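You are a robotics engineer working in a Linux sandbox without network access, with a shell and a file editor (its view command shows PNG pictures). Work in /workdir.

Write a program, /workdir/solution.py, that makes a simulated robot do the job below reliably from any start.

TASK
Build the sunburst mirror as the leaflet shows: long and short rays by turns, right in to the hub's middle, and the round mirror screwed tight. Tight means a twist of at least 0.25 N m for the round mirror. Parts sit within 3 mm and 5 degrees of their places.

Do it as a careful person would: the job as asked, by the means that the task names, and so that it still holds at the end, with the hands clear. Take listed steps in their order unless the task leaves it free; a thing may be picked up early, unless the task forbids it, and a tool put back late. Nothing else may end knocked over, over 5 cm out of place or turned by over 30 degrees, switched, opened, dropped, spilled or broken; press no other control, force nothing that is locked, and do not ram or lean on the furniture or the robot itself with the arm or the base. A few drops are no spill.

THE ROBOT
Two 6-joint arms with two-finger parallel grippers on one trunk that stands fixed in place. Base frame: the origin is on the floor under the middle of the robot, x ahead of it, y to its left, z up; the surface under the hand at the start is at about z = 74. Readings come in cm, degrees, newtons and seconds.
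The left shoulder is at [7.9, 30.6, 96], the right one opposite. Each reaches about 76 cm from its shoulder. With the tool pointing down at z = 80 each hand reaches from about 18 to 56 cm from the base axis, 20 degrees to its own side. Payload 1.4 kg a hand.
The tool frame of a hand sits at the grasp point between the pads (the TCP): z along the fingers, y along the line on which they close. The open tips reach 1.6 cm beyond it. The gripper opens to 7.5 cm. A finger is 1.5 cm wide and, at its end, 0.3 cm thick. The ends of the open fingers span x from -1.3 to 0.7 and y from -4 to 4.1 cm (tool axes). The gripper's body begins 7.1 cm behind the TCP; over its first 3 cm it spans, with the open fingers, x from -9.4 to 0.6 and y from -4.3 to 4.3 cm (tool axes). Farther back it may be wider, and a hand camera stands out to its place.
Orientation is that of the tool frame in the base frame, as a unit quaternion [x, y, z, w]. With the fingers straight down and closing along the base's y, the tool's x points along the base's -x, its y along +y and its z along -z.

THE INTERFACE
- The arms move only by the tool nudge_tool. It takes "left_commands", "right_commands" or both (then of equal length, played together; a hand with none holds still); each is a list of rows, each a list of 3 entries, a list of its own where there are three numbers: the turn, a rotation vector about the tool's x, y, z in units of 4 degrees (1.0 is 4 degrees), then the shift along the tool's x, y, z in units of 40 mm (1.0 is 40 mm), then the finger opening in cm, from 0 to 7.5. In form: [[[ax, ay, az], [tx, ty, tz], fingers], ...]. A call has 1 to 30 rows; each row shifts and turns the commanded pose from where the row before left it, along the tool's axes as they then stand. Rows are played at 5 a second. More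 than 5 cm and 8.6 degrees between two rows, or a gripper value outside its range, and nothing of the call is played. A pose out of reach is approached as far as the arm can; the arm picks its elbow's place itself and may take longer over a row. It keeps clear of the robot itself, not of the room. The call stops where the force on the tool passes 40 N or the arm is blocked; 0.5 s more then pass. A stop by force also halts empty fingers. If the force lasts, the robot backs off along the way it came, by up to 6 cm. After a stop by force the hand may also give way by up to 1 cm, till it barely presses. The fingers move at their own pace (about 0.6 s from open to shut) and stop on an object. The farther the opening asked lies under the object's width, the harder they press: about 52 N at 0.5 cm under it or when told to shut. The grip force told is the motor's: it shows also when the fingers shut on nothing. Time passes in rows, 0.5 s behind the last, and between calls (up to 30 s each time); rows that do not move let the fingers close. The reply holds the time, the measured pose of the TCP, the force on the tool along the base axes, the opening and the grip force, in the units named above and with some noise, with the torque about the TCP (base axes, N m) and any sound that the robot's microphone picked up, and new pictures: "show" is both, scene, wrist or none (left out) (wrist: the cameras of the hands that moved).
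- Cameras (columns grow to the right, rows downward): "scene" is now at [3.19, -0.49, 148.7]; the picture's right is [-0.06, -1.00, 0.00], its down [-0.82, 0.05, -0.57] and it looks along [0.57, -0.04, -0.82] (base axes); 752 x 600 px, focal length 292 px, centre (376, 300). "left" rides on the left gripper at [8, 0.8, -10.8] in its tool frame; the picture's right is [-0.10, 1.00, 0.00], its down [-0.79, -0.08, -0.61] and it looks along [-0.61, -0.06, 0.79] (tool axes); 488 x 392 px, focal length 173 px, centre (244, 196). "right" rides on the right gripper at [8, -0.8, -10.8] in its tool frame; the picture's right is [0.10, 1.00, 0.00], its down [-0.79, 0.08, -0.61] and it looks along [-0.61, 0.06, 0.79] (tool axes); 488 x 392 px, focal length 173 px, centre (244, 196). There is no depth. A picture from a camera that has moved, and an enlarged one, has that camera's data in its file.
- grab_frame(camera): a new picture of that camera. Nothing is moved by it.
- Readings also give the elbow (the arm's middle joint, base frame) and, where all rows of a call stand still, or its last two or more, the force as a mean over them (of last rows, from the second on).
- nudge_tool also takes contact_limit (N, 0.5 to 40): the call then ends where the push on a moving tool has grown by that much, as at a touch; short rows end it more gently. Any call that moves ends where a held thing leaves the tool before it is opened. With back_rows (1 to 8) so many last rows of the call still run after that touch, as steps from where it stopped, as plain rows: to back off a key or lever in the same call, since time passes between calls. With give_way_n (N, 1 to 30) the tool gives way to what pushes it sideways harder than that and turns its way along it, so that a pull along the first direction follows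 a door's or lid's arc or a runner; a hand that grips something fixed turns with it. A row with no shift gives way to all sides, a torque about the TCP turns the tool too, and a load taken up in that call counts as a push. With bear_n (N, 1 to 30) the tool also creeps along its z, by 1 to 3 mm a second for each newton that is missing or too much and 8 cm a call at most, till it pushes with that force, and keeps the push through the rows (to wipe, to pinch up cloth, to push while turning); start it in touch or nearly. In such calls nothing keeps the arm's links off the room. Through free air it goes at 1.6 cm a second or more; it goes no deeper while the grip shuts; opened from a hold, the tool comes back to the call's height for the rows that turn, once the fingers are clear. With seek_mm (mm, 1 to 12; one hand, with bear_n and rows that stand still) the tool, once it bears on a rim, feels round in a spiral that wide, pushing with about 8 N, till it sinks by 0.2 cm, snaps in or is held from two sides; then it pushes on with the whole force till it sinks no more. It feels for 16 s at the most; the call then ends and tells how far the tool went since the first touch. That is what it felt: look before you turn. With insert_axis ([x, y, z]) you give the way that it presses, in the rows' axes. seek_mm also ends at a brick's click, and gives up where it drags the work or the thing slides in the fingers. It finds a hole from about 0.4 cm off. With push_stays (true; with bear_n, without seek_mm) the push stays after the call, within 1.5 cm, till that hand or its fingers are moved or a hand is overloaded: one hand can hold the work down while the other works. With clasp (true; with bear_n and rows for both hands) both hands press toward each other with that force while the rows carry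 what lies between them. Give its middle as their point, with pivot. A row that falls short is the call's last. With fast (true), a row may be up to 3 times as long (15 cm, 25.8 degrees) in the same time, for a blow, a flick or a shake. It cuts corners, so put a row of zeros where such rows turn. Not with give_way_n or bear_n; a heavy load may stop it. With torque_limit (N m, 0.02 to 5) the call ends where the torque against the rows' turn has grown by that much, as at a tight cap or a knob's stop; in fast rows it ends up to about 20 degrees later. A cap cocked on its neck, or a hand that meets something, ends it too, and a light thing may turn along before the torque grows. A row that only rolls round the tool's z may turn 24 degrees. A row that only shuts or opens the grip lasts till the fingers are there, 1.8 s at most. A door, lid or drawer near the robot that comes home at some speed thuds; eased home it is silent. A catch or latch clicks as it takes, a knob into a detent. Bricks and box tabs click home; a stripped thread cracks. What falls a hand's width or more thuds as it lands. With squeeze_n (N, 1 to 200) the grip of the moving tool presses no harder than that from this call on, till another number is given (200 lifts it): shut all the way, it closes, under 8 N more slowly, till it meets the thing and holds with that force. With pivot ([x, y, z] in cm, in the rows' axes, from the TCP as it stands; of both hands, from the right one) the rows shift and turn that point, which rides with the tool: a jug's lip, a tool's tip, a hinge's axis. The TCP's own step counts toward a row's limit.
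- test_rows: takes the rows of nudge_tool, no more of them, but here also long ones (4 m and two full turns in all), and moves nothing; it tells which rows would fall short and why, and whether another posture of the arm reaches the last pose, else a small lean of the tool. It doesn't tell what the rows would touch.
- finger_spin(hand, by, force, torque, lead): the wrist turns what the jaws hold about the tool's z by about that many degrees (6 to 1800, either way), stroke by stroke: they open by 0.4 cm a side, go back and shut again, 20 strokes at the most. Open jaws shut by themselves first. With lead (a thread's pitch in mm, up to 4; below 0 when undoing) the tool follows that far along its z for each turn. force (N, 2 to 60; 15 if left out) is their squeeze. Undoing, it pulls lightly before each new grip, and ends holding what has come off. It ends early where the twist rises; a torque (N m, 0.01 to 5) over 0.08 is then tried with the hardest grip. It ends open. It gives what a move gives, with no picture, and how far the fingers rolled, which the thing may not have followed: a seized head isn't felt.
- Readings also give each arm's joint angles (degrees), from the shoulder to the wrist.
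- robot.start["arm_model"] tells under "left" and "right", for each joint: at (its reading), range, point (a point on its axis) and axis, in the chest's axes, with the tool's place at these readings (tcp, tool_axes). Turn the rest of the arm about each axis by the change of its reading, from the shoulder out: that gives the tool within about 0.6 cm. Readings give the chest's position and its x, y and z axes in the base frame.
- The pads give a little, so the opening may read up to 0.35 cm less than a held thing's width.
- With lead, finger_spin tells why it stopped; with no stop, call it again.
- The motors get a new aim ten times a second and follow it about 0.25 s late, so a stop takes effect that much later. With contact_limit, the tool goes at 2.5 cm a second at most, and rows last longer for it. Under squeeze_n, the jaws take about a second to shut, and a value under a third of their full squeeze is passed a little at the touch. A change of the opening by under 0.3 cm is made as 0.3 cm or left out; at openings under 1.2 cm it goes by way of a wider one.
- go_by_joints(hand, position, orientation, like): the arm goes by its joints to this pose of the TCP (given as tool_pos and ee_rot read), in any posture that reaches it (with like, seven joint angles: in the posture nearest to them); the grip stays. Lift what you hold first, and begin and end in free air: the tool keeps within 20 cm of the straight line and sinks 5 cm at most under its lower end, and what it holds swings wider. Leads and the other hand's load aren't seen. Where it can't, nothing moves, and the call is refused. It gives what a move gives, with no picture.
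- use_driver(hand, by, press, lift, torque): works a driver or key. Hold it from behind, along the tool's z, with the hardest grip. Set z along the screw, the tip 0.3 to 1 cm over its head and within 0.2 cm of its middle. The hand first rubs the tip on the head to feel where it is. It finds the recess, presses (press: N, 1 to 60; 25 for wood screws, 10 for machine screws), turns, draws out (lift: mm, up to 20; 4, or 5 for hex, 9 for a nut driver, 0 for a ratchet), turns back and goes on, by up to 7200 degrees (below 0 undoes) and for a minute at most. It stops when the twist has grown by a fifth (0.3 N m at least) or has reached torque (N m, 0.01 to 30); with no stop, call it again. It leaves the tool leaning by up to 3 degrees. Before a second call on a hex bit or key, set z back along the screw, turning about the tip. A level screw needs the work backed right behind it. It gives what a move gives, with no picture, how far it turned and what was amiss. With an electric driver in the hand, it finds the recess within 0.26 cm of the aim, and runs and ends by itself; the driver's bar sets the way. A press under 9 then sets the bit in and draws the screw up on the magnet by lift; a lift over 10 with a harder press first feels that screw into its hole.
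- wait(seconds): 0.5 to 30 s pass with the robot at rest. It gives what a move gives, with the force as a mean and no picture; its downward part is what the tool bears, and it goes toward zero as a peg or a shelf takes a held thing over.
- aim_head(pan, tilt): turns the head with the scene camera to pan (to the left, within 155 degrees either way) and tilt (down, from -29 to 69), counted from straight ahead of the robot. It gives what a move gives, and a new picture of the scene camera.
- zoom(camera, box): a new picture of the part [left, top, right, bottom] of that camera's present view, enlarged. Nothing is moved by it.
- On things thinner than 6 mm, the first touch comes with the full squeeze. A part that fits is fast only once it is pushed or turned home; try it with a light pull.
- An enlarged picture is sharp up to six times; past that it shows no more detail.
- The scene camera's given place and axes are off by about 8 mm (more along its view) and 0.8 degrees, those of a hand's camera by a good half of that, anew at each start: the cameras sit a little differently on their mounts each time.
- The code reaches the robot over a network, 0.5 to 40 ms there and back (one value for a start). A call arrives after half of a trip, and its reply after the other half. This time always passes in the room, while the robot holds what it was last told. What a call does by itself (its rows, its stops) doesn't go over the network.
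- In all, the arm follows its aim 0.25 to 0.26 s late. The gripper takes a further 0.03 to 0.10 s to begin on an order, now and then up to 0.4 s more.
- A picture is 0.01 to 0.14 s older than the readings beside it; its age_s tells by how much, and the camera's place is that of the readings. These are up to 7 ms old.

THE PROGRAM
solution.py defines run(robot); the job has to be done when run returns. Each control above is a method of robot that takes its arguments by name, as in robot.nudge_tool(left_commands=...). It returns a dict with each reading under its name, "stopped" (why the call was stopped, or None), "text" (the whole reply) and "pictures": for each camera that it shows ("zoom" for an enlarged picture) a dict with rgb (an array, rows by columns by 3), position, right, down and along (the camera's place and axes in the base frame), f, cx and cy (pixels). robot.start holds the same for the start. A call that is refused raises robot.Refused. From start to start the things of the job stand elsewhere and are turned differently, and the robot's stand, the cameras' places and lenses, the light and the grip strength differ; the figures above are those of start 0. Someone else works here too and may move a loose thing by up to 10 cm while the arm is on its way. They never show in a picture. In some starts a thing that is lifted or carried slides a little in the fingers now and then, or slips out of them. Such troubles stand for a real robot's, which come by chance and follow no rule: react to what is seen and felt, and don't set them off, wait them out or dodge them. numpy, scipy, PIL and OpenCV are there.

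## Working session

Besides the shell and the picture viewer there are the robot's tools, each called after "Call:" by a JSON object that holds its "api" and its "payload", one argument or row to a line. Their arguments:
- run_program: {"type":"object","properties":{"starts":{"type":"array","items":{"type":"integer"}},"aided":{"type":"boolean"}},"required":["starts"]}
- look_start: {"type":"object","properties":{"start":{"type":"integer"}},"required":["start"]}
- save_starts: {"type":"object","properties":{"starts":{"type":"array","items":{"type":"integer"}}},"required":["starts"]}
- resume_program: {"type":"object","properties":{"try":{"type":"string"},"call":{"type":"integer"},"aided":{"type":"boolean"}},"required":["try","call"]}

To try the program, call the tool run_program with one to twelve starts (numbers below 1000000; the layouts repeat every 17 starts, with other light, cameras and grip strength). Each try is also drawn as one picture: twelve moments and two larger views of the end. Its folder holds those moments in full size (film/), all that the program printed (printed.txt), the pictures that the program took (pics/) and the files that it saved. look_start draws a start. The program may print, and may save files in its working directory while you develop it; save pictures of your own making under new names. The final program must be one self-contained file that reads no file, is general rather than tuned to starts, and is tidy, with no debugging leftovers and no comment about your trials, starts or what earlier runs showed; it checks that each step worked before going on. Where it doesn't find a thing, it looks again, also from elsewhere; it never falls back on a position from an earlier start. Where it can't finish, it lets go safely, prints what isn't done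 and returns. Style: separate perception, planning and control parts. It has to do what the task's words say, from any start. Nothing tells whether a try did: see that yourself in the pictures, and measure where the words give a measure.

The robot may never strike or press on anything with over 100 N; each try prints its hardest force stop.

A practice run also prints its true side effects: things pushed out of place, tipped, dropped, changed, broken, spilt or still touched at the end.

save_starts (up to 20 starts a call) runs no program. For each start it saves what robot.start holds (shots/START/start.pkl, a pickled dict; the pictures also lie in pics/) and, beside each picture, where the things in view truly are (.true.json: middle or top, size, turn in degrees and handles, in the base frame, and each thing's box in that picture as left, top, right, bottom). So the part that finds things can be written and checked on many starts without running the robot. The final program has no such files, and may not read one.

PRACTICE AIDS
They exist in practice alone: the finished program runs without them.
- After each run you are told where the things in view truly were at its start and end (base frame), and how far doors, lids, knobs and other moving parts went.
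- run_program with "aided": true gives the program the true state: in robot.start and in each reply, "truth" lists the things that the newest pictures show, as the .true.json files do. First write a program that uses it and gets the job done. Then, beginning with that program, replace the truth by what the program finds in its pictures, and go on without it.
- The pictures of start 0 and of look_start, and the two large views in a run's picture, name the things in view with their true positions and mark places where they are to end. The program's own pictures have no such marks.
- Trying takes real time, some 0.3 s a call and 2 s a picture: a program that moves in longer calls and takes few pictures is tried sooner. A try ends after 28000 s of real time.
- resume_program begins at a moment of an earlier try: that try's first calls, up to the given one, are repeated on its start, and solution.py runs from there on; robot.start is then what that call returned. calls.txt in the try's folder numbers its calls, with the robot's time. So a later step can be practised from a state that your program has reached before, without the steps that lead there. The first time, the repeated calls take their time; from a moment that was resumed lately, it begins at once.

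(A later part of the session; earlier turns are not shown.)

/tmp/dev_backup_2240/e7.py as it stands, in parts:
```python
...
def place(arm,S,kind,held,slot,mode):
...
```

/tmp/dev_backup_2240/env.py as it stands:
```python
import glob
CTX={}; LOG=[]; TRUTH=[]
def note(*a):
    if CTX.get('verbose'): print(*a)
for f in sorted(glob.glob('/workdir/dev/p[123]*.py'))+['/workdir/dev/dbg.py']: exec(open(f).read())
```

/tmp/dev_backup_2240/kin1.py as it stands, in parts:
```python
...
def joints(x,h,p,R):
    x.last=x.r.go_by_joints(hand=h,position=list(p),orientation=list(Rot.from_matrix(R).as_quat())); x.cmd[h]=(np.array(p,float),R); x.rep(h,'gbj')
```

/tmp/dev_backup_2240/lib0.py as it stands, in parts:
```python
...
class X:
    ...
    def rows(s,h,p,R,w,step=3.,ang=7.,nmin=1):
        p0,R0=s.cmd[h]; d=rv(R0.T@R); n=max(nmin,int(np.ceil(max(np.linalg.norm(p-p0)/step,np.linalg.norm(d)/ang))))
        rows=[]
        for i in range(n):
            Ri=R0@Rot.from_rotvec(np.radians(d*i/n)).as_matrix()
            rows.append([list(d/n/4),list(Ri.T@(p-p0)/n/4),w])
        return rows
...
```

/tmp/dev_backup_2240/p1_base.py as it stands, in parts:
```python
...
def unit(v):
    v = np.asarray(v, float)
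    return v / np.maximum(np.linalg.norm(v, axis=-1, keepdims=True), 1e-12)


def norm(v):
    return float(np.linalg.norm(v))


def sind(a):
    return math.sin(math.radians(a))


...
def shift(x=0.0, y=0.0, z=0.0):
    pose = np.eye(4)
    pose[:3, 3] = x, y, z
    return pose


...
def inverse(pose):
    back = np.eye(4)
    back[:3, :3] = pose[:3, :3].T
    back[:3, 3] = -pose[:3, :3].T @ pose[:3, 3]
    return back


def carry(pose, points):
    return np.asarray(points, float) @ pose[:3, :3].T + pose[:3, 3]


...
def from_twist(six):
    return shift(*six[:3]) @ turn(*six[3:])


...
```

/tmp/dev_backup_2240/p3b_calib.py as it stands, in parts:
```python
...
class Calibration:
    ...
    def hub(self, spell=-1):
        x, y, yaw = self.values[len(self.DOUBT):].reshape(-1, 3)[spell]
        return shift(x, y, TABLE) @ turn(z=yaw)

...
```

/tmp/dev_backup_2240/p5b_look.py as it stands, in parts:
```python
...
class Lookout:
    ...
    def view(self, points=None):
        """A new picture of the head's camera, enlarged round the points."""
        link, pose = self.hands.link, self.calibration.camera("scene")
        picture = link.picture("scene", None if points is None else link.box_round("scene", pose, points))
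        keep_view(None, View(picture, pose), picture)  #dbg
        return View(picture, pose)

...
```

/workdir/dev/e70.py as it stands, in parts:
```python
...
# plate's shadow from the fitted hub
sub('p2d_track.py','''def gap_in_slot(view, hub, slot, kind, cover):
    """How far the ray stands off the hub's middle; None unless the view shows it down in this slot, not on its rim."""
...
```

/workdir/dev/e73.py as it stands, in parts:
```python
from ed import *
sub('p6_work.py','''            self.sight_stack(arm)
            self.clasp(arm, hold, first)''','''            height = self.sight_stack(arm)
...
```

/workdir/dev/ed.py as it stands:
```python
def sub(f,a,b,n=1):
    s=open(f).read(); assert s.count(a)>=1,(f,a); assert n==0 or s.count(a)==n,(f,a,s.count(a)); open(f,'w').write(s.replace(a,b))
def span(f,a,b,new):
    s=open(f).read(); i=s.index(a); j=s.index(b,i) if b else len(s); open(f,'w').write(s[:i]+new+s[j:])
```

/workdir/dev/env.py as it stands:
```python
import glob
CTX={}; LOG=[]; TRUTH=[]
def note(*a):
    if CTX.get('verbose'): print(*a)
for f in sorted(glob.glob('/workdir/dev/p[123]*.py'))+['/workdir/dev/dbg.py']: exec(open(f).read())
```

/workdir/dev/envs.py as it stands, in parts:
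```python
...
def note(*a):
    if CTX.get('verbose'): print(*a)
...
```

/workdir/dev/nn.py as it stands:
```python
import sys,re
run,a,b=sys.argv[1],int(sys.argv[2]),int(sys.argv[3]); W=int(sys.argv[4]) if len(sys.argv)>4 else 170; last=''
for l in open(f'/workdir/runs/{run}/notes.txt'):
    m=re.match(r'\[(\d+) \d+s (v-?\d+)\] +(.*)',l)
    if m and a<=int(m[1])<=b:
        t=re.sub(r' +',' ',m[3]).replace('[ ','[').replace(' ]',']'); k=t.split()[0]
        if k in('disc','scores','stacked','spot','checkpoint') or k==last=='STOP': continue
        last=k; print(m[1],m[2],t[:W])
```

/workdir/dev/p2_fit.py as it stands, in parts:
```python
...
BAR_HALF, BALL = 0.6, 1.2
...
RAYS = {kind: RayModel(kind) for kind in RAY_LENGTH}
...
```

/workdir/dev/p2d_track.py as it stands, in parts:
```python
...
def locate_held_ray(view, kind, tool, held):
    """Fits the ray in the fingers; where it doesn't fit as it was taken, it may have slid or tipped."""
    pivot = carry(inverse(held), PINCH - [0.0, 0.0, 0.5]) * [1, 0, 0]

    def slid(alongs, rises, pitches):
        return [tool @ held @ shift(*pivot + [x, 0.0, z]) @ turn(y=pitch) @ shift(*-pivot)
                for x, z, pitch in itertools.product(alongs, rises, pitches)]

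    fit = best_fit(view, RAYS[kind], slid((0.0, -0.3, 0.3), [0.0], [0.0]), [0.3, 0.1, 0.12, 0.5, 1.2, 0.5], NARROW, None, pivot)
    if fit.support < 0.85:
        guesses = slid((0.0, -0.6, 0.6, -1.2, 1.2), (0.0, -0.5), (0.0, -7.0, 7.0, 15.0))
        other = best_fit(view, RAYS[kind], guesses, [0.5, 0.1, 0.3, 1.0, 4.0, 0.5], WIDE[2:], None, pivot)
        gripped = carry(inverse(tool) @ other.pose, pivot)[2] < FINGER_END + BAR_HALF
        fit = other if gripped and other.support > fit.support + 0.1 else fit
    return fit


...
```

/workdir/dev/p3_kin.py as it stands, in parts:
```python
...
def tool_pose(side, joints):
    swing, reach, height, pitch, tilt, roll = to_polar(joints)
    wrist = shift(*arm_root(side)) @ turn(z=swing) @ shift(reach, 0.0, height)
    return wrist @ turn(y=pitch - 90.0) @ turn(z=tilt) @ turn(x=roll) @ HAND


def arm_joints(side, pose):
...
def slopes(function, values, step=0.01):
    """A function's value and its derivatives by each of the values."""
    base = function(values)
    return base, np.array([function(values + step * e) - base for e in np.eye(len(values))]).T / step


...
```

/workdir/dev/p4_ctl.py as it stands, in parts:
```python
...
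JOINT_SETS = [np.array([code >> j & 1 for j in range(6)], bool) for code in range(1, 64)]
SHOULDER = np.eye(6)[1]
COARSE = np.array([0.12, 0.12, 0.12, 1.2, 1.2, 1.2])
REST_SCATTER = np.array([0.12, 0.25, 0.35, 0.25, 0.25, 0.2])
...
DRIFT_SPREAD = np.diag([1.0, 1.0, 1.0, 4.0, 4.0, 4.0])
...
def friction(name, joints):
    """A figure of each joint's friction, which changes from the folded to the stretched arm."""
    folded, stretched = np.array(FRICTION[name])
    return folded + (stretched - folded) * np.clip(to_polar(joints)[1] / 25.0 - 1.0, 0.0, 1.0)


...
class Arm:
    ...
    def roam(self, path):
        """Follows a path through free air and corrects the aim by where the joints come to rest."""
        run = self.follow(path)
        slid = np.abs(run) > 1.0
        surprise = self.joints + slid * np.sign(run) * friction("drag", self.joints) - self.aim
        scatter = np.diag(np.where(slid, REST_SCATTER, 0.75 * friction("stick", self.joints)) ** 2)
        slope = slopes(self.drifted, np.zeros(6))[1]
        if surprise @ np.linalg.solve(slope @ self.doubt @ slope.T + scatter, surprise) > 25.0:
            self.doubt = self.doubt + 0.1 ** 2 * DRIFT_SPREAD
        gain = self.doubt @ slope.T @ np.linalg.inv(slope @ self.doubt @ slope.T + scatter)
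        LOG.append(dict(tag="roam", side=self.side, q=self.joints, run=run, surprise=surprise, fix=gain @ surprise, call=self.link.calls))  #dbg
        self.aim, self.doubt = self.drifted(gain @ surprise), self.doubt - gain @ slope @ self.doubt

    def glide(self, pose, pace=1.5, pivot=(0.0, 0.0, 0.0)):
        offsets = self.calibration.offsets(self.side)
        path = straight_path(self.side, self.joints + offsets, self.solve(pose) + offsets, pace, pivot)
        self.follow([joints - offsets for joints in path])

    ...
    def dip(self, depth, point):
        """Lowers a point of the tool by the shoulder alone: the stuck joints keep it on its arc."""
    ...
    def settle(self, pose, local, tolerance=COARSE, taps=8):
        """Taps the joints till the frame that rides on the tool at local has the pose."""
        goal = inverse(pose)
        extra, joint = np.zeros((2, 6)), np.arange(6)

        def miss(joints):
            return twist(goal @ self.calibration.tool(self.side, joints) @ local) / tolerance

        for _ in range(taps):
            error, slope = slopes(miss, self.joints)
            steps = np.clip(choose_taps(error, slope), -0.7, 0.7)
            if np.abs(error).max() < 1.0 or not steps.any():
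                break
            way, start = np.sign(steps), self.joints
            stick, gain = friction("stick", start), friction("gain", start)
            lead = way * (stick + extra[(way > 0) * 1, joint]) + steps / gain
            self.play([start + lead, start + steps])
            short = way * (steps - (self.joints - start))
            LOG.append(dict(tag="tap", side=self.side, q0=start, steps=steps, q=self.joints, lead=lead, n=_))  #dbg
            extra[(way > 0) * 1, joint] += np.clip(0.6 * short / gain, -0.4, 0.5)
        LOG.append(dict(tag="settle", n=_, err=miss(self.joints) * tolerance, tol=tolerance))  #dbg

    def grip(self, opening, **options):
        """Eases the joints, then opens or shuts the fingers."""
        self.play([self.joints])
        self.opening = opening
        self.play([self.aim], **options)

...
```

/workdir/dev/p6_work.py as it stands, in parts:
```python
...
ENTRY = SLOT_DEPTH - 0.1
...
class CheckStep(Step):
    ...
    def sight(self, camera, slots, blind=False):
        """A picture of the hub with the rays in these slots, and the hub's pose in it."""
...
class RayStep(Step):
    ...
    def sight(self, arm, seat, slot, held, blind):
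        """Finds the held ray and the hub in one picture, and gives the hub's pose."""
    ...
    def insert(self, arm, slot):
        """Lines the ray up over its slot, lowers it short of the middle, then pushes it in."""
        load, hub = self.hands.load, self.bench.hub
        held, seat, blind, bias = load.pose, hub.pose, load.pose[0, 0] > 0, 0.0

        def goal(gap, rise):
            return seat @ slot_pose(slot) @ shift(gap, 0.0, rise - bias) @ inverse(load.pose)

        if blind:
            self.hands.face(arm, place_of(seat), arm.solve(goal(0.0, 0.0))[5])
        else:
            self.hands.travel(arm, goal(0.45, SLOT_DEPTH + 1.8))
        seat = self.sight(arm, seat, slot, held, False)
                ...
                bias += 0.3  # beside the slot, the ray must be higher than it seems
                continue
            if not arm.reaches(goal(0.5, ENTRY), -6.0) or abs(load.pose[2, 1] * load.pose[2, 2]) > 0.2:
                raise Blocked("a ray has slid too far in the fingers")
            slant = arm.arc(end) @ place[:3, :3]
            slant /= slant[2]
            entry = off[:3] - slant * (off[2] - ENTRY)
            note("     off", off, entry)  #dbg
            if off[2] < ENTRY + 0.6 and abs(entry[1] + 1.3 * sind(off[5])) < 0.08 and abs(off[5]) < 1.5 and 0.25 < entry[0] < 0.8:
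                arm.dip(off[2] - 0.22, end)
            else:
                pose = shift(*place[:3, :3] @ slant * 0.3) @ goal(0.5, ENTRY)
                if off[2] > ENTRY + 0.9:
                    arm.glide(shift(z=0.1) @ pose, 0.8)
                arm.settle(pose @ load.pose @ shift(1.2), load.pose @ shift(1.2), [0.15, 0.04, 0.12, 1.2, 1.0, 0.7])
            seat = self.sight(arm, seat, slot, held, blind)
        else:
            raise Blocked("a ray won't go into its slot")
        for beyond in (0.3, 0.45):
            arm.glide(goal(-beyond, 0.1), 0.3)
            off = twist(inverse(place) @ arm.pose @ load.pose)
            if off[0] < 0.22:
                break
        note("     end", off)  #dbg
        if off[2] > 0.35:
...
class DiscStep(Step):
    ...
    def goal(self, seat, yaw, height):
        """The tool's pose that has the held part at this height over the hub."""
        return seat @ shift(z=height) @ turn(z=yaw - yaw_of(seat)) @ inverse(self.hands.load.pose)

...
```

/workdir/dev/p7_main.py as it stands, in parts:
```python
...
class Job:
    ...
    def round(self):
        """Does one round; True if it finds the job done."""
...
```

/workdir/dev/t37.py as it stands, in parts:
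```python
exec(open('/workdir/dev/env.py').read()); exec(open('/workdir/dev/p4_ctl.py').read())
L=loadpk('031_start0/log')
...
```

```bash
cd /workdir/dev && cat > t73.py <<'EOF'
import pickle,numpy as np,sys
np.set_printoptions(precision=2,suppress=True,linewidth=200)
L=pickle.load(open(f'/workdir/runs/{sys.argv[1]}/log.pkl','rb'))
i=[k for k,e in enumerate(L) if e['tag']=='roam' and e['call']<=int(sys.argv[2])][-1]
for e in L[i:i+int(sys.argv[3])]:
    if e['tag']=='tap': print('tap',e['n'],e['steps'],e['q']-e['q0'],e['lead'])
    elif e['tag']=='settle': print('settle',e['err'])
    else: print(e['tag'],e['q'], e.get('goal'))
EOF
python t73.py 043_start47 267 30; python nn.py 043_start47 265 330 170 | grep -E 'STOP' | cut -c1-200 | head; grep -n -A12 'JOINT_LOW' p3_kin.py | head -40
```

```text
roam [-15.07  59.81  61.08  60.61  -9.3  -80.92] None
follow [-15.32  62.15  58.72  61.63  -8.87 -81.3 ] [-15.47  61.53  59.79  61.05  -8.8  -81.36]
tap 0 [-0.22  0.    0.    0.27  0.27  0.  ] [-0.22  0.01 -0.62  0.7   0.37  0.03] [-1.02  0.    0.    1.15  1.38  0.  ]
tap 1 [ 0.    0.34  0.    0.   -0.12  0.22] [-0.05  1.34 -1.81  0.79  0.03  0.16] [ 0.    2.97  0.    0.   -0.95  1.35]
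tap 2 [ 0.06  0.    0.    0.7  -0.18  0.  ] [-0.04  0.03 -1.07  1.38 -0.01 -0.07] [ 0.68  0.    0.    1.77 -1.37  0.  ]
tap 3 [0.   0.42 0.   0.38 0.12 0.  ] [ 0.1   0.91 -0.02  0.1  -0.03  0.07] [0.   2.77 0.   0.62 0.76 0.  ]
tap 4 [ 0.   -0.34  0.    0.24 -0.17  0.  ] [-0.18 -0.01 -0.2   0.11 -0.18 -0.08] [ 0.   -2.99  0.    0.69 -1.64  0.  ]
tap 5 [ 0.42  0.    0.    0.16 -0.67  0.35] [ 0.36  0.04 -0.4   0.07 -0.93  0.27] [ 1.61  0.    0.    0.67 -3.04  1.87]
tap 6 [0.   0.   0.   0.53 0.58 0.  ] [-0.07 -0.03 -0.91  0.94  0.76  0.02] [0.   0.   0.   1.67 2.34 0.  ]
tap 7 [-0.13  0.37  0.    0.37  0.29  0.  ] [-0.16  1.01 -1.38  0.9   0.05  0.  ] [-0.83  2.26  0.    0.9   1.2   0.  ]
settle [-0.02 -0.32  0.09  1.9   0.37 -0.55]
tap 0 [ 0.19  0.    0.    0.58 -0.37  0.51] [ 0.18  0.03 -0.8   1.05 -0.17  0.51] [ 0.96  0.    0.    1.87 -1.66  2.25]
tap 1 [-0.32  0.    0.    0.39  0.7  -0.25] [-0.42 -0.05 -0.88  0.51  0.83 -0.21] [-1.27  0.    0.    1.04  2.6  -1.45]
tap 2 [ 0.12  0.61  0.    0.54 -0.16  0.  ] [-0.    1.76 -0.31  0.69 -0.02 -0.02] [ 0.84  3.61  0.    1.23 -1.39  0.  ]
tap 3 [ 0.36 -0.7   0.    0.   -0.7   0.22] [ 0.38 -0.36 -0.09 -0.03 -0.9   0.05] [ 1.54 -3.81  0.    0.   -3.18  1.38]
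tap 4 [ 0.   -0.35  0.    0.15  0.05  0.12] [ 0.03 -0.11 -0.48  0.39 -0.01  0.13] [ 0.   -3.49  0.    0.09  0.53  1.38]
tap 5 [0.   0.   0.   0.16 0.   0.  ] [-0.01  0.01 -0.57  0.21  0.02  0.04] [ 0.    0.    0.   -0.22  0.    0.  ]
tap 6 [-0.29  0.    0.    0.47  0.7  -0.08] [-0.09 -0.01 -0.02 -0.02  0.64 -0.11] [-1.06  0.    0.    0.43  2.48 -1.01]
tap 7 [-0.24  0.    0.    0.51  0.31 -0.03] [-0.21  0.01 -0.11  0.48  0.14 -0.02] [-1.2   0.    0.    1.03  1.45 -0.81]
settle [ 0.03 -0.09  0.12  3.05 -0.08 -0.83]
tap 0 [ 0.14  0.29  0.    0.25 -0.08  0.  ] [ 0.19  0.22  0.03 -0.01 -0.05  0.02] [ 0.87  2.9   0.    1.1  -0.84  0.  ]
tap 1 [-0.09  0.    0.    0.26  0.1  -0.05] [-0.06  0.01 -0.02  0.2   0.06 -0.01] [-0.74  0.    0.    1.5   0.89 -0.86]
tap 2 [0.   0.   0.   0.   0.   0.18] [ 0.01  0.02 -0.89  0.14 -0.02  0.17] [0.   0.   0.   0.   0.   1.24]
tap 3 [ 0.    0.5   0.    0.56 -0.05  0.  ] [-0.    1.26  0.05  0.79 -0.01  0.03] [ 0.    3.46  0.    2.3  -0.8   0.  ]
tap 4 [ 0.16 -0.63  0.   -0.21 -0.48 -0.19] [ 0.1  -0.   -0.06 -0.22 -0.52 -0.31] [ 0.84 -3.65  0.   -0.99 -2.11 -1.35]
tap 5 [ 0.   -0.59  0.    0.    0.12  0.2 ] [-0.06 -0.26 -0.18 -0.01  0.14  0.02] [ 0.   -4.06  0.    0.    1.02  1.32]
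tap 6 [ 0.32  0.    0.    0.   -0.69  0.51] [ 0.46  0.04 -0.48  0.26 -0.68  0.78] [ 1.29  0.    0.    0.   -2.62  2.59]
tap 7 [-0.26  0.    0.    0.22  0.43 -0.31] [-0.32 -0.04 -1.34  1.16  0.52 -0.21] [-1.17  0.    0.    1.17  1.86 -1.51]
settle [ 0.08 -0.29  0.56  3.28  0.65 -1.01]
tap 0 [-0.16  0.57  0.    0.25  0.42 -0.31] [-0.07  1.63 -1.67  0.91  0.2  -0.37] [-0.9   3.52  0.    1.11  1.81 -1.65]
11:JOINT_LOW = np.array([-135.0, -70.0, 32.0, -83.0, -80.0, -113.0])
12-JOINT_HIGH = np.array([135.0, 105.0, 160.0, 83.0, 80.0, 113.0])
13-
14-
15-def arm_root(side):
16-    return np.array([6.0, 30.0 * SIDES[side], 96.0])
17-
18-
19-def to_polar(joints):
20-    """Swing, reach and height of the wrist, pitch, tilt and roll of the hand."""
21-    pitch = joints[1] + joints[2] + joints[3]
22-    links = ((UPPER_ARM, joints[1]), (FOREARM, joints[1] + joints[2] - FOREARM_BEND), (WRIST, pitch))
23-    reach = 2.0 + sum(length * sind(angle) for length, angle in links)
--
63:    return float(np.minimum(joints - JOINT_LOW, JOINT_HIGH - joints).min())
64-
65-
66-def slopes(function, values, step=0.01):
67-    """A function's value and its derivatives by each of the values."""
68-    base = function(values)
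69-    return base, np.array([function(values + step * e) - base for e in np.eye(len(values))]).T / step
70-
71-
72-def read_joints(side, reply):
73-    """The joint readings, refined with the finer readings of tool and elbow."""
74-    told, sign = reply[side + "_joint angles"], -SIDES[side]
75-    rough = np.array([sign * told[0], told[1], told[3], told[4], sign * (90.0 - told[5]), sign * told[6]])
```

```bash
cd /workdir/dev && cat > t74.py <<'EOF'
import pickle,numpy as np,glob,collections
np.set_printoptions(precision=2,suppress=True,linewidth=200)
N=np.zeros(6);M=np.zeros(6);A=np.zeros(6);B=np.zeros(6); rows=[]
for f in sorted(glob.glob('/workdir/runs/03[89]_*/log.pkl')+glob.glob('/workdir/runs/04[013]_*/log.pkl')):
    L=pickle.load(open(f,'rb')); prev=None; ro=None; fo=None; seq=[]
    for e in L:
        if e['tag']=='roam':
            if sum(abs(x)>0.35 for x in seq)>=3: rows.append((f.split('/')[-2],ro['call'],ro['q'],ro['surprise'],ro['run'],fo,seq))
            ro=e; prev=None; seq=[]; fo=None
        if e['tag']=='follow' and ro is not None and fo is None and not seq: fo=e['q']-e['goal']
        if e['tag']=='tap':
            d=(e['q']-e['q0'])*(e['steps']==0); big=np.abs(d)>0.35
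            N+=e['steps']==0; M+=big; seq.append(round(float(d[2]),1))
            if prev is not None:
                ok=(np.abs(prev)>0.35)&(e['steps']==0); A+=ok; B+=ok&big&(d*prev>0)
            prev=d
print(N,M,A,B)
for r in rows: print(r[0],r[1],'q',r[2][1:4].round(),'sur',r[3][1:4],'run',r[4][1:4].round(),'fo',None if r[5] is None else r[5][1:4],r[6][:12])
EOF
python t74.py | cut -c1-220
```

```text
[3367. 2386. 4303. 1543. 1162. 1646.] [  0.   9. 464.  87.  10.   1.] [  0.   2. 404.  30.   1.   0.] [  0.   0. 222.  11.   0.   0.]
038_start12 247 q [55. 65. 51.] sur [0.17 0.2  0.16] run [38.  3. -5.] fo [ 0.62 -0.82  0.83] [-0.1, -0.3, -0.9, -0.8, -0.6, 0.0, -0.1, 0.1, 0.0, -0.0, -0.0, -0.0]
038_start12 405 q [61. 54. 57.] sur [ 0.49 -0.71  0.38] run [30.  4. -6.] fo [-0.07  0.42 -0.16] [0.4, 0.1, 0.1, 0.1, -0.1, 0.7, 0.6, 0.2, 0.2, -0.9, 0.2, -0.0]
038_start12 689 q [54. 63. 59.] sur [ 0.14  0.9  -0.56] run [32.  1. -2.] fo [ 0.23  0.24 -0.06] [0.0, 0.4, -0.0, 0.1, 0.1, -0.1, -0.4, -0.4, -0.0, 0.0, -0.3, -0.0]
038_start8 254 q [63. 51. 54.] sur [ 0.68 -0.82  0.78] run [  8.   4. -14.] fo [-0.15  0.36  0.05] [0.9, 0.9, 0.0, -0.0, 0.2, 0.8, 0.5, 1.3]
038_start8 644 q [57. 60. 65.] sur [ 0.91 -0.05  0.06] run [ 1.  4. -4.] fo None [0.5, 0.2, 0.1, 0.6, 0.9, 0.5, 0.6, 0.1]
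038_start9 573 q [59. 55. 66.] sur [ 0.96 -0.64  0.69] run [14.  2. -3.] fo [-0.16  0.83 -0.2 ] [0.0, 0.0, 0.9, -0.0, 0.0, 0.1, 0.0, -0.0, 0.0, -0.0, 0.1, 0.4]
039_start13 439 q [69. 40. 54.] sur [ 0.19 -0.03  0.34] run [  4.   5. -36.] fo [-0.4   0.82 -0.26] [-0.1, -0.6, -0.4, -0.6, -0.1, 0.5, -0.0, 0.9, 1.4, 0.2, 0.3, -1.5]
039_start13 506 q [62. 52. 60.] sur [ 0.05  0.42 -0.72] run [ 50. -35.   1.] fo [ 0.42 -0.03  0.19] [0.4, 0.0, -0.0, -0.5, -0.0, -0.2, -0.4, -0.1]
039_start15 332 q [60. 56. 58.] sur [ 0.02  0.2  -0.12] run [45.  5. -7.] fo [ 0.83 -0.77  1.  ] [-0.1, -0.1, -0.4, -0.0, -0.5, -0.1, -0.0, -0.6, -0.8, -0.3, -0.3]
040_start2 159 q [62. 54. 62.] sur [-0.18  0.85 -0.25] run [50.  4. -5.] fo [ 0.27 -0.13  0.27] [0.7, -0.1, -0.2, -0.4, -0.6, -0.0, 0.0, -0.1]
040_start2 237 q [66. 45. 53.] sur [0.61 0.26 0.32] run [36.  5. -6.] fo [ 0.27 -0.48  0.96] [-0.2, -0.1, -0.6, -0.3, 0.0, -0.0, 0.3, 0.4, 0.8, 0.8, 0.4, 0.0]
040_start7 346 q [60. 56. 51.] sur [ 0.49 -0.23 -0.01] run [47.  4. -5.] fo [ 0.51 -0.05  0.32] [0.6, 0.8, 0.8, -0.1, 0.5, 0.0, 0.0, -0.0]
040_start7 662 q [62. 53. 67.] sur [ 0.46 -0.4  -0.08] run [ 50. -33.   2.] fo [ 0.01 -0.04 -0.16] [-0.7, -1.0, -0.2, -0.7, -0.1, -0.1, -0.1, 0.0, -0.5, -0.1, 0.0]
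040_start7 693 q [42. 85. 48.] sur [ 0.56 -0.62  0.58] run [ 1.  5. -6.] fo [ 0.1   0.65 -0.5 ] [0.2, 0.0, 0.4, 0.6, 0.5, 1.0, 0.8, 0.6, 0.1, 0.4, 0.4, 0.0]
041_start19 124 q [62. 53. 62.] sur [ 0.87 -1.33  0.84] run [60.  5. -7.] fo [-0.09  0.37  0.11] [0.6, 0.5, 1.0, 0.8, 0.4, 0.5, 0.6, 0.1]
041_start19 251 q [67. 43. 54.] sur [ 0.23 -0.18  0.52] run [37.  5. -6.] fo [ 0.22 -0.62  0.14] [-0.5, -0.6, -0.2, 0.6, -0.1]
041_start19 306 q [58. 61. 39.] sur [-0.1   0.27  0.56] run [35.  6. -9.] fo [ 0.45 -0.37  0.88] [0.6, 0.0, 0.1, -0.0, 0.0, -0.0, -0.0, -0.0, -0.0, -0.0, -0.0, -0.0]
041_start19 362 q [62. 52. 64.] sur [ 0.39 -0.14  0.35] run [44.  3. -4.] fo [0.13 0.25 0.08] [-0.0, 0.3, -0.0, -0.1, 0.6, -0.6, -0.0, 0.1, 0.1, 0.5, 0.3, 0.1]
041_start19 454 q [60. 57. 54.] sur [ 0.2  -0.06  0.15] run [57.  4. -5.] fo [ 0.43 -0.75  0.23] [-0.0, -0.0, -0.1, 0.8, 0.0, 0.0, -0.6, -0.5, -0.4, -0.0, 0.0, 0.0]
041_start19 573 q [ 19. 132.  55.] sur [-0.24  0.64 -0.19] run [ 10.  45. -26.] fo [-0.01 -0.47 -0.25] [0.0, -0.1, -0.4, -0.1, -0.5, 0.0, 0.0, -0.6]
041_start27 410 q [64. 48. 59.] sur [ 0.46 -0.53  0.66] run [35.  5. -6.] fo [ 0.14 -0.02  0.05] [-0.3, -0.4, 0.0, 0.2, 0.2, 0.2, 0.3, 0.0, -0.3, -1.3, -0.4, 0.5]
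041_start28 445 q [65. 47. 61.] sur [-0.64  1.33 -0.62] run [15.  5. -6.] fo [ 0.97 -1.83  0.67] [-0.5, -1.7, -0.6, -1.5, -0.7, -1.8, -1.9, -2.4, -4.3, -9.3, 0.0, -2.2]
041_start30 264 q [65. 48. 52.] sur [-0.68  1.47 -0.36] run [47.  7. -8.] fo [ 0.1  -0.16  0.38] [-0.0, -0.1, -1.0, -0.4, 0.0, -0.0, 0.0, -1.6, -1.3, -0.1, 0.2, -0.0]
041_start30 398 q [60. 56. 59.] sur [-0.01  0.55 -0.07] run [ 6.  4. -5.] fo [ 0.62 -0.11  0.99] [-0.3, -1.4, -1.9, -2.7, -0.6, -0.7, -0.8, -0.1, 0.0, -2.0, -2.0, -0.6]
041_start30 542 q [66. 47. 68.] sur [-0.73 -0.28  0.24] run [ 1.  3. -4.] fo [ 0.88 -0.71  0.86] [-2.1, -1.6, -2.3, -2.5, -1.8, -4.4, -2.6, -1.4, -0.6, -1.0, -2.2, -0.9]
041_start30 621 q [62. 55. 40.] sur [-0.47  0.71  0.15] run [ 27.   5. -21.] fo [ 0.4  -0.82  0.81] [-0.0, -0.0, -0.0, -0.6, -0.1, 0.1, 0.2, 0.1, -0.0, 0.4, -0.0, -0.0]
041_start30 662 q [65. 47. 52.] sur [-2.19  1.35 -0.46] run [ 1.  7. -9.] fo [ 0.83 -0.9   0.89] [-0.0, -1.5, -2.3, -0.9, -1.4, -2.8, -1.3, -2.4, -1.1, -2.6, -2.9, -3.0]
041_start30 791 q [62. 56. 44.] sur [ 0.37 -0.71  0.93] run [ 23.   3. -17.] fo [ 0.05 -0.11  0.5 ] [0.7, 0.7, 0.6, 0.1, 1.1, 0.3, -0.0, 0.1, 0.0, -0.2, 0.0, 0.3]
043_start21 431 q [ 35. 105.  26.] sur [ 0.16 -0.23  0.61] run [  5.  59. -40.] fo [ 0.22 -0.27  0.64] [-0.0, 0.0, -0.0, -0.1, 0.0, -0.0, 0.0, -0.2, -0.2, -0.1, -0.1, -0.0]
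043_start23 517 q [60. 58. 41.] sur [-0.56  0.97 -0.08] run [ 25.   3. -14.] fo [ 0.62 -0.96  1.08] [-0.2, -0.4, -0.8, -1.5, -1.7, -1.6, -0.4, -0.7, -0.2, -0.4, -0.9, -0.4]
043_start23 660 q [58. 57. 64.] sur [ 0.32  0.79 -0.2 ] run [49.  3. -4.] fo [-0.18  1.14  0.1 ] [0.9, 0.2, 0.3, -0.0, 0.1, -0.3, -0.0, -0.0, 0.5, 0.3, 0.1, 0.1]
043_start31 463 q [54. 69. 48.] sur [ 0.07  0.35 -0.04] run [ 3. 21. -7.] fo [0.11 0.01 1.16] [-0.0, 0.1, 0.1, 0.0, -0.1, 0.0, -0.1, -0.0, 0.0, -0.2, -0.2, -0.7]
043_start47 211 q [55. 67. 58.] sur [-0.16  0.71 -0.11] run [35.  3. -5.] fo [-0.02  0.31 -0.13] [-0.0, -0.0, 0.0, 0.0, -0.0, -0.0, -0.4, -0.1, -0.0, -0.5, -0.5, -0.1]
043_start47 266 q [60. 61. 61.] sur [ 0.25 -0.   -0.13] run [13.  2. -4.] fo [ 0.62 -1.07  0.57] [-0.6, -1.8, -1.1, -0.0, -0.2, -0.4, -0.9, -1.4, -0.8, -0.9, -0.3, -0.1]
043_start47 425 q [64. 47. 56.] sur [-0.98  1.75 -1.09] run [ 53. -42.   1.] fo [ 0.87 -1.74  0.83] [-1.1, -0.0, -1.2, -2.4, -0.1, -0.2, -0.0, 0.0]
043_start47 476 q [60. 58. 63.] sur [0.17 0.59 0.06] run [11.  3. -5.] fo [ 0.65 -1.47  1.15] [0.0, -0.1, -1.2, -1.1, -0.3, 0.0, -0.0, -0.3, -0.1, -0.2, -0.0, -0.1]
043_start47 597 q [64. 51. 66.] sur [ 0.78 -0.32  0.47] run [28.  2. -4.] fo [-0.53  0.56 -0.63] [-0.0, 0.1, -0.0, -0.0, 0.5, 1.1, 1.0, 1.4, 1.1, -0.0, -0.2, 0.0]
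043_start47 687 q [69. 41. 52.] sur [-1.08  2.6  -1.07] run [  1.   6. -29.] fo [ 0.56 -0.69  0.9 ] [-0.6, -1.2, -0.5, -0.3, 0.1, -0.2, -1.2, 0.3]
043_start47 851 q [56. 61. 64.] sur [ 0.97 -0.03 -0.17] run [10.  1. -2.] fo None [-0.0, -0.1, 0.7, 0.2, 1.4, 0.6, -0.1, -0.0, -0.1, -0.0, -0.0, 0.1]
043_start47 876 q [56. 63. 62.] sur [ 0.29 -0.51  0.22] run [  6. -12.  23.] fo None [-0.0, 0.4, 0.7, 0.7, 0.2]
043_start53 243 q [68. 43. 54.] sur [0.71 0.33 0.22] run [37.  5. -6.] fo [0.01 0.61 0.24] [0.7, 0.6, -0.0, 0.0, 0.5, -0.0, 0.7, 0.9, -0.0, -0.0, 0.4, 0.6]
```

```bash
cd /workdir/dev && python t73.py 043_start31 595 8; grep STOP ../runs/043_start31/notes.txt | cut -c150-420; grep -h STOP ../runs/03[6-9]_*/notes.txt ../runs/04*/notes.txt | grep -v None | cut -c1-110; python t73.py 043_start31 610 14
```

```text
roam [ 14.7   63.62  54.9   31.79 -11.38  86.3 ] None
follow [ 14.66  68.48  48.1   33.76 -13.9   88.8 ] [ 14.67  68.14  48.56  33.74 -13.76  88.67]
follow [ 13.79  74.81  39.56  35.4  -13.22  88.02] [ 14.    74.49  40.8   35.   -13.46  88.05]
tap 0 [0.13 0.   0.45 0.27 0.   0.  ] [ 0.05  0.43 -2.12  1.16 -0.07 -0.02] [0.84 0.   1.95 1.14 0.   0.  ]
tap 1 [0.  0.  0.7 0.  0.3 0. ] [-0.04 -0.1  -0.3   0.45  0.35  0.02] [0.   0.   2.95 0.   1.46 0.  ]
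follow [-73.91  12.21  87.07  80.98   0.1    0.99] [-73.7   11.86  86.93  81.22  -0.     1.3 ]
roam [-73.91  12.21  87.07  80.98   0.1    0.99] None
follow [ 15.48  64.38  52.86  32.68   9.   -90.77] [ 15.36  64.31  52.56  32.87   8.91 -90.76]
commanded pose is now the measured one [3.2, 0.9, 3.3] [ 13.79  77.15  34.36  38.52 -12.68  87.82] [ 0.02 -1.32  2.79 -0.81 -0.18  0.  ] []
[488 772s v137] STOP right stopped in row 6 (right hand): the arm was blocked; the commanded pose is now the m
[821 1184s v198] STOP right stopped in row 2 (right hand): the force on the tool passed its limit at 40 N (the
[382 654s v106] STOP right stopped in row 11 (right hand): the held thing left the tool; the commanded pose is
[636 1080s v178] STOP left stopped in row 6 (left hand): the held thing left the tool; the commanded pose is n
[601 915s v156] STOP right stopped in row 2 (right hand): the force on the tool passed its limit at 40 N (the 
roam [ 15.48  64.38  52.86  32.68   9.   -90.77] None
follow [ 15.54  67.53  50.31  32.39   9.21 -90.59] [ 15.71  67.48  49.63  32.53   9.24 -90.41]
follow [ 15.9   73.66  42.14  33.45   8.71 -90.19] [ 16.07  74.01  41.59  34.     9.08 -90.09]
tap 0 [0.  0.  0.  0.3 0.7 0. ] [-0.2  -0.08 -0.1   0.13  0.2  -0.11] [0.   0.   0.   1.21 2.6  0.  ]
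tap 1 [ 0.26  0.    0.42 -0.18  0.49  0.08] [ 0.01 -0.32  0.84 -0.79  0.01 -0.01] [ 1.12  0.    1.89 -0.92  2.49  0.95]
tap 2 [0.25 0.   0.31 0.   0.47 0.07] [ 0.09 -0.18  0.35 -0.28 -0.03  0.02] [1.43 0.   1.28 0.   2.96 1.1 ]
tap 3 [ 0.18  0.    0.4  -0.11  0.43  0.09] [-0.02 -0.24  0.57 -0.42 -0.07  0.02] [ 1.5   0.    1.4  -0.35  3.32  1.24]
tap 4 [0.23 0.22 0.   0.   0.38 0.24] [ 0.02 -0.01 -0.    0.    0.    0.07] [1.87 2.74 0.   0.   3.7  1.84]
tap 5 [0.22 0.23 0.   0.   0.37 0.18] [ 0.18  0.27 -0.57  0.29  0.08  0.21] [2.13 3.07 0.   0.   4.16 1.97]
tap 6 [ 0.    0.    0.38  0.    0.42 -0.16] [-0.07 -0.07  0.16 -0.08  0.28 -0.12] [ 0.    0.    1.16  0.    4.8  -1.18]
tap 7 [ 0.    0.    0.36  0.    0.38 -0.12] [-0.15 -0.2   0.43 -0.3   0.19 -0.27] [ 0.    0.    1.39  0.    4.93 -1.15]
settle [ 0.2  -0.26 -0.21  0.97 -0.2  -0.16]
follow [ 15.28  66.71  51.97  30.6    9.29 -90.8 ] [ 15.29  66.14  51.86  30.23   9.39 -90.72]
follow [-22.3   33.05 104.69  42.29  -9.03  95.51] [-22.27  32.92 104.58  42.05  -8.48  95.34]
```

```bash
cd /workdir/dev && cat > t75.py <<'EOF'
exec(open('/workdir/dev/env.py').read())
DC=shift(35.0,0,85.0)
def drifted(side,q,d): return arm_joints(side, DC@from_twist(d)@inverse(DC)@tool_pose(side,q))
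R=[]
for f in sorted(glob.glob('/workdir/runs/03[89]_*/log.pkl')+glob.glob('/workdir/runs/04[013]_*/log.pkl')):
    L=pickle.load(open(f,'rb'))
    if len(L)>3000: L=L[:1200]
    for i,e in enumerate(L[:-2]):
        if e['tag']=='roam' and L[i+1]['tag']=='follow' and L[i+2]['tag']!='roam':
            n=L[i+1]; fx=drifted(e['side'],e['q'],e['fix'])-e['q']
            cr=[]
            for t in L[i+2:]:
                if t['tag']=='roam': break
                if t['tag']=='tap' and t['steps'][2]==0: cr.append((t['q']-t['q0'])[2])
            R.append([e['q'][2],e['surprise'][2],fx[2],(n['q']-n['goal'])[2],n['run'][2],np.mean(cr[:3]) if cr else np.nan,e['run'][2],*e['surprise'][[1,3]],norm(e['fix'][:3])])
R=np.array(R); np.save('/tmp/R.npy',R)
for lo,hi in ((30,50),(50,60),(60,75),(75,100),(100,160)):
    S=R[(R[:,0]>=lo)&(R[:,0]<hi)&~np.isnan(R[:,5])]
    print(lo,hi,len(S),'sur',S[:,1].mean().round(2),S[:,1].std().round(2),'fix sd',S[:,2].std().round(2),'miss',S[:,3].mean().round(2),S[:,3].std().round(2),'slope miss/fix %.2f'%np.polyfit(S[:,2],S[:,3],1)[0],'creep/fix %.2f'%np.polyfit(S[:,2],S[:,5],1)[0],'creep/miss %.2f corr %.2f'%(np.polyfit(S[:,3],S[:,5],1)[0],np.corrcoef(S[:,3],S[:,5])[0,1]),'fixcm %.3f'%S[:,9].mean())
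S=R[(R[:,0]<60)]; print(S[np.argsort(S[:,1])][::3,:9])
EOF
python t75.py
```

```text
30 50 33 sur 0.36 0.87 fix sd 0.69 miss -0.24 0.72 slope miss/fix -0.65 creep/fix -0.34 creep/miss 0.45 corr 0.62 fixcm 0.074
50 60 139 sur -0.0 0.72 fix sd 0.59 miss 0.06 0.55 slope miss/fix -0.25 creep/fix -0.14 creep/miss 0.17 corr 0.33 fixcm 0.064
60 75 164 sur 0.1 0.48 fix sd 0.23 miss -0.02 0.43 slope miss/fix -0.40 creep/fix -0.03 creep/miss 0.14 corr 0.43 fixcm 0.050
75 100 219 sur 0.12 0.4 fix sd 0.13 miss 0.09 0.28 slope miss/fix -0.25 creep/fix -0.05 creep/miss 0.04 corr 0.23 fixcm 0.041
100 160 300 sur 0.19 0.39 fix sd 0.09 miss 0.07 0.25 slope miss/fix 0.40 creep/fix 0.01 creep/miss 0.03 corr 0.16 fixcm 0.045
[[ 54.22  -4.22  -4.86   0.1    3.2    0.13  15.46   2.37   2.61]
 [ 57.57  -1.4   -0.74  -0.05  -0.12  -0.02 -28.08   0.87   0.21]
 [ 55.57  -1.14  -0.62  -0.53   2.96  -0.39 -29.79   0.61   0.37]
 [ 49.21  -1.07  -0.86   1.49   2.71    nan -37.03   0.56   0.66]
 [ 59.41  -0.91  -0.53  -0.39  -3.07  -0.02 -27.12   0.08   0.83]
 [ 54.95  -0.85  -0.43   0.36   2.61  -0.03 -30.89   0.42   0.13]
 [ 50.01  -0.77  -0.58   0.3    2.75   0.01 -35.65   0.33   0.57]
 [ 53.57  -0.71  -0.51   0.42   0.81   0.22   4.01   0.49   0.38]
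 [ 45.69  -0.68  -0.78   1.17   2.54   0.15   6.33   0.54   0.9 ]
 [ 36.09  -0.66  -0.78   1.09  -2.46   0.37  -1.55   0.06   0.97]
 [ 57.03  -0.63  -0.46  -0.3   -0.18  -0.26 -29.43   0.43   0.41]
 [ 53.63  -0.53  -0.26   0.01   1.51  -0.02 -33.41   0.32  -0.14]
 [ 49.7   -0.51  -0.67   0.3    0.59   0.02  16.43   0.26   0.92]
 [ 58.89  -0.48  -0.43  -0.12   1.8    0.04   3.49   0.48   0.48]
 [ 54.03  -0.46  -0.19   0.42   3.11   0.01 -32.72   0.21  -0.35]
 [ 53.25  -0.42  -0.38  -0.05   0.14   0.02   3.62   0.27   0.41]
 [ 53.08  -0.4   -0.23  -0.04   2.8   -0.65 -33.38   0.46  -0.08]
 [ 56.88  -0.33  -0.35  -0.7    1.83  -0.     2.88   0.24   0.48]
 [ 57.69  -0.31  -0.47   0.66   2.2     nan   3.16   0.62   0.28]
 [ 46.7   -0.28  -0.23  -0.71   0.66  -2.02   2.69  -0.73   0.24]
 [ 58.95  -0.25  -0.21   0.05   0.11  -0.02 -27.61  -0.09   0.4 ]
 [ 50.72  -0.22  -0.04  -0.63  -4.29  -0.15 -36.28   0.03  -0.28]
 [ 55.1   -0.22  -0.25   0.61  -0.96   0.05   3.54   0.24   0.36]
 [ 58.82  -0.2   -0.22   0.19   0.82   0.01   2.03   0.35   0.25]
 [ 57.11  -0.19  -0.33   0.68   1.07   0.02   6.6    0.42   0.53]
 [ 50.17  -0.18  -0.27   0.2    2.81  -0.03   4.     0.3    0.33]
 [ 56.4   -0.18  -0.25   0.33   0.57   0.     5.37   0.2    0.42]
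 [ 52.14  -0.14  -0.31   0.25   0.45   0.08   2.6    0.39   0.35]
 [ 47.6   -0.11  -0.14  -0.63   1.88  -0.2    2.78   0.14   0.15]
 [ 44.93  -0.09  -0.07  -1.08   3.42  -0.29  10.87  -0.99   0.1 ]
 [ 56.98  -0.06  -0.14  -0.75  -0.15  -0.04   3.61   0.2    0.15]
 [ 58.58  -0.03  -0.23   0.56   2.07  -0.     2.44   0.65   0.19]
 [ 54.5   -0.01  -0.06   0.24   1.14  -0.2    5.27   0.04   0.16]
 [ 51.7    0.02  -0.34   0.4   -0.82   0.08   5.45   0.29   0.71]
 [ 51.15   0.05  -0.11   0.94   0.49  -0.81   3.58  -1.56   0.32]
 [ 59.3    0.06  -0.13   0.3    1.26   0.15   1.42   0.25   0.24]
 [ 52.25   0.1   -0.05  -0.03  -0.1   -0.15   4.54   0.09   0.15]
 [ 57.8    0.15  -0.01  -0.02   0.36  -0.06   2.06  -0.09   0.23]
 [ 57.81   0.16   0.02   0.04  -0.7   -0.05   3.58   0.3   -0.12]
 [ 55.83   0.18  -0.13   0.21   2.01   0.19   3.72   0.04   0.51]
 [ 51.1    0.2   -0.01  -0.99   1.56   0.23   2.2    0.02   0.23]
 [ 51.25   0.25   0.25  -1.31  -5.96  -0.21 -36.82  -0.03  -0.76]
 [ 52.02   0.26   0.08  -0.66   1.52  -0.18   5.89  -0.24   0.23]
 [ 52.86   0.3    0.24   0.67  -3.23  -0.22 -34.62   0.07  -0.19]
 [ 55.14   0.33   0.26   0.22  -1.59  -0.02 -32.68  -0.4   -0.2 ]
 [ 51.61   0.34   0.17  -0.72   0.92  -0.03   1.25  -0.1    0.  ]
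 [ 51.7    0.37   0.11  -0.67  -0.14  -0.     4.     0.14   0.02]
 [ 53.02   0.43   0.19   0.47   1.56  -0.07 -34.84  -0.18  -0.19]
 [ 56.78   0.44   0.1   -0.43  -5.15  -0.15 -30.86  -0.38   0.31]
 [ 58.67   0.49   0.13   0.82   0.7    0.35   3.31   0.14   0.01]
 [ 57.96   0.59   0.13  -1.47  -0.2   -0.41   3.43   0.17   0.06]
 [ 54.98   0.69   0.28  -1.01   3.33  -0.22 -32.33  -0.23  -0.33]
 [ 46.9    0.72   0.5   -0.91  -1.32  -0.31   4.77  -0.31  -0.28]
 [ 56.45   0.74   0.3   -0.24   0.16  -0.02   3.94  -0.25   0.09]
 [ 56.71   0.79   0.43  -0.3    1.19    nan -31.07  -0.38  -0.33]
 [ 51.18   0.81   0.36   0.22  -4.46  -0.63   1.16  -0.19  -0.21]
 [ 53.71   0.85   0.44  -0.13   1.32   0.13   3.78  -0.18  -0.25]
 [ 57.2    0.89   0.35  -0.71  -1.09  -0.06   3.49  -0.17   0.03]
 [ 57.64   0.95   0.41  -0.31   0.49   0.01   3.6   -0.32  -0.05]
 [ 54.9    1.13   0.67  -0.47  -6.34    nan -33.16  -0.24  -0.35]
 [ 46.85   1.35   0.82  -0.9    2.19  -1.27   6.93  -2.19  -0.46]
 [ 47.59   1.47   0.92  -0.16  -0.29  -0.38   6.9   -0.68  -0.36]
 [ 46.78   1.75   1.56  -1.74  -1.26  -1.57 -41.98  -0.98  -1.09]
 [ 54.92   1.98   1.23   0.2   -2.43  -0.12 -34.91  -0.87  -0.95]]
```

```bash
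cd /workdir/dev && cat > e74.py <<'EOF'
from ed import *
# arm
sub('p4_ctl.py','''SHOULDER = np.eye(6)[1]
''','''SHOULDER, FOLD = np.eye(6)[1], np.array([0.0, -0.5, 1.0, -0.5, 0.0, 0.0])
''')
sub('p4_ctl.py','''        scatter = np.diag(np.where(slid, REST_SCATTER, 0.75 * friction("stick", self.joints)) ** 2)
        slope = slopes(self.drifted, np.zeros(6))[1]
''','''        slope = slopes(self.drifted, np.zeros(6))[1]
        scatter = np.diag(np.where(slid, REST_SCATTER, 0.75 * friction("stick", self.joints)) ** 2)
        scatter += 0.06 ** 2 * slope[:, :3] @ slope[:, :3].T
''')
sub('p4_ctl.py','''            extra[(way > 0) * 1, joint] += np.clip(0.6 * short / gain, -0.4, 0.5)
''','''            extra[(way > 0) * 1, joint] += np.clip(0.6 * short / gain, -0.4, 0.5)
            self.heed_elbow(self.joints[2] - start[2], steps[2])
            if extra.max() > 1.9:
                break
''')
sub('p4_ctl.py','''    def grip(self, opening, **options):''','''    def heed_elbow(self, moved, asked):
        """An elbow that creeps by itself shows that the robot's aim lies nearer or farther than the one kept here."""
        crept = moved - np.clip(moved, *sorted((0.0, 2.0 * asked)))
        if abs(crept) > 0.35:
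            self.aim = self.aim + FOLD * np.clip(0.7 * crept + 0.2 * np.sign(crept), -1.5, 1.5)
            self.doubt = self.doubt + 0.05 ** 2 * DRIFT_SPREAD

    def grip(self, opening, **options):''')
# held ray
sub('p2d_track.py','''        fit = other if gripped and other.support > fit.support + 0.1 else fit
''','''        end = RAYS[kind].ball if held[0, 0] > 0 else np.array([0.0, 0.0, BAR_HALF])
        before, after = carry(fit.pose, end) - view.eye, carry(other.pose, end) - view.eye
        plain = norm(np.cross(unit(before), after)) > 0.25  # a shift along the line of sight hardly shows
        fit = other if gripped and other.support > fit.support + (0.1 if plain else 0.28) else fit
''')
# insertion
span('p6_work.py','''            if off[2] < ENTRY + 0.6 and abs(entry[1]''','''            seat = self.sight(arm, seat, slot, held, blind)
        else:''','''            gap, hover = 0.5 + 0.4 * spare, 0.3 + spare
            lined_up = abs(entry[1] + 1.3 * sind(off[5])) < 0.08 and abs(off[5]) < 1.5 and -0.25 < entry[0] - gap < 0.3
            if lined_up and off[2] < ENTRY + hover + 0.3 and not rests:
                arm.dip(off[2] - 0.22, end)
                highest = ENTRY
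            else:
                pose, highest = shift(*place[:3, :3] @ slant * hover) @ goal(gap, ENTRY), ENTRY + hover + 0.17
                if off[2] > highest + 0.4 or rests:
                    arm.glide(shift(z=0.1) @ pose, 0.8)
                arm.settle(pose @ load.pose @ shift(1.2), load.pose @ shift(1.2), [0.15, 0.04, 0.12, 1.2, 1.0, 0.7])
            rests = carry(inverse(place) @ arm.pose, end)[2] > highest
            spare = min(spare + 0.25 * rests, 0.7)
            if rests: note("     RESTS", spare)  #dbg
''')
sub('p6_work.py','''        held, seat, blind, bias = load.pose, hub.pose, load.pose[0, 0] > 0, 0.0
''','''        held, seat, blind = load.pose, hub.pose, load.pose[0, 0] > 0
        bias, spare, rests = 0.0, 0.2 * blind, False
''')
EOF
cat ed.py; python e74.py; grep -n -A45 'def insert' p6_work.py
```

```text
def sub(f,a,b,n=1):
    s=open(f).read(); assert s.count(a)>=1,(f,a); assert n==0 or s.count(a)==n,(f,a,s.count(a)); open(f,'w').write(s.replace(a,b))
def span(f,a,b,new):
    s=open(f).read(); i=s.index(a); j=s.index(b,i) if b else len(s); open(f,'w').write(s[:i]+new+s[j:])
159:    def insert(self, arm, slot):
160-        """Lines the ray up over its slot, lowers it short of the middle, then pushes it in."""
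161-        load, hub = self.hands.load, self.bench.hub
162-        held, seat, blind = load.pose, hub.pose, load.pose[0, 0] > 0
163-        bias, spare, rests = 0.0, 0.2 * blind, False
164-
165-        def goal(gap, rise):
166-            return seat @ slot_pose(slot) @ shift(gap, 0.0, rise - bias) @ inverse(load.pose)
167-
168-        if blind:
169-            self.hands.face(arm, place_of(seat), arm.solve(goal(0.0, 0.0))[5])
170-        else:
171-            self.hands.travel(arm, goal(0.45, SLOT_DEPTH + 1.8))
172-        seat = self.sight(arm, seat, slot, held, False)
173-        held, hub.pose = load.pose, on_table(seat)
174-        if blind:
175-            self.hands.travel(arm, goal(0.45, SLOT_DEPTH + 1.5))
176-        for _ in range(12):
177-            place, end = seat @ slot_pose(slot) @ shift(z=-bias), carry(load.pose, [1.2, 0.0, 0.0])
178-            off = twist(inverse(place) @ arm.pose @ load.pose)
179-            if off[2] < SLOT_DEPTH - 0.35 + 0.4 * bias:
180-                note("     in", off)  #dbg
181-                if abs(off[1] + 1.3 * sind(off[5])) < (0.11 if off[2] > 0.15 else 0.22):
182-                    break
183-                if bias > 0.5:
184-                    raise Blocked("a ray has come down beside its slot")
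185-                bias += 0.3  # beside the slot, the ray must be higher than it seems
186-                continue
187-            if not arm.reaches(goal(0.5, ENTRY), -6.0) or abs(load.pose[2, 1] * load.pose[2, 2]) > 0.2:
188-                raise Blocked("a ray has slid too far in the fingers")
189-            slant = arm.arc(end) @ place[:3, :3]
190-            slant /= slant[2]
191-            entry = off[:3] - slant * (off[2] - ENTRY)
192-            note("     off", off, entry)  #dbg
193-            gap, hover = 0.5 + 0.4 * spare, 0.3 + spare
194-            lined_up = abs(entry[1] + 1.3 * sind(off[5])) < 0.08 and abs(off[5]) < 1.5 and -0.25 < entry[0] - gap < 0.3
195-            if lined_up and off[2] < ENTRY + hover + 0.3 and not rests:
196-                arm.dip(off[2] - 0.22, end)
197-                highest = ENTRY
198-            else:
199-                pose, highest = shift(*place[:3, :3] @ slant * hover) @ goal(gap, ENTRY), ENTRY + hover + 0.17
200-                if off[2] > highest + 0.4 or rests:
201-                    arm.glide(shift(z=0.1) @ pose, 0.8)
202-                arm.settle(pose @ load.pose @ shift(1.2), load.pose @ shift(1.2), [0.15, 0.04, 0.12, 1.2, 1.0, 0.7])
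203-            rests = carry(inverse(place) @ arm.pose, end)[2] > highest
204-            spare = min(spare + 0.25 * rests, 0.7)
```

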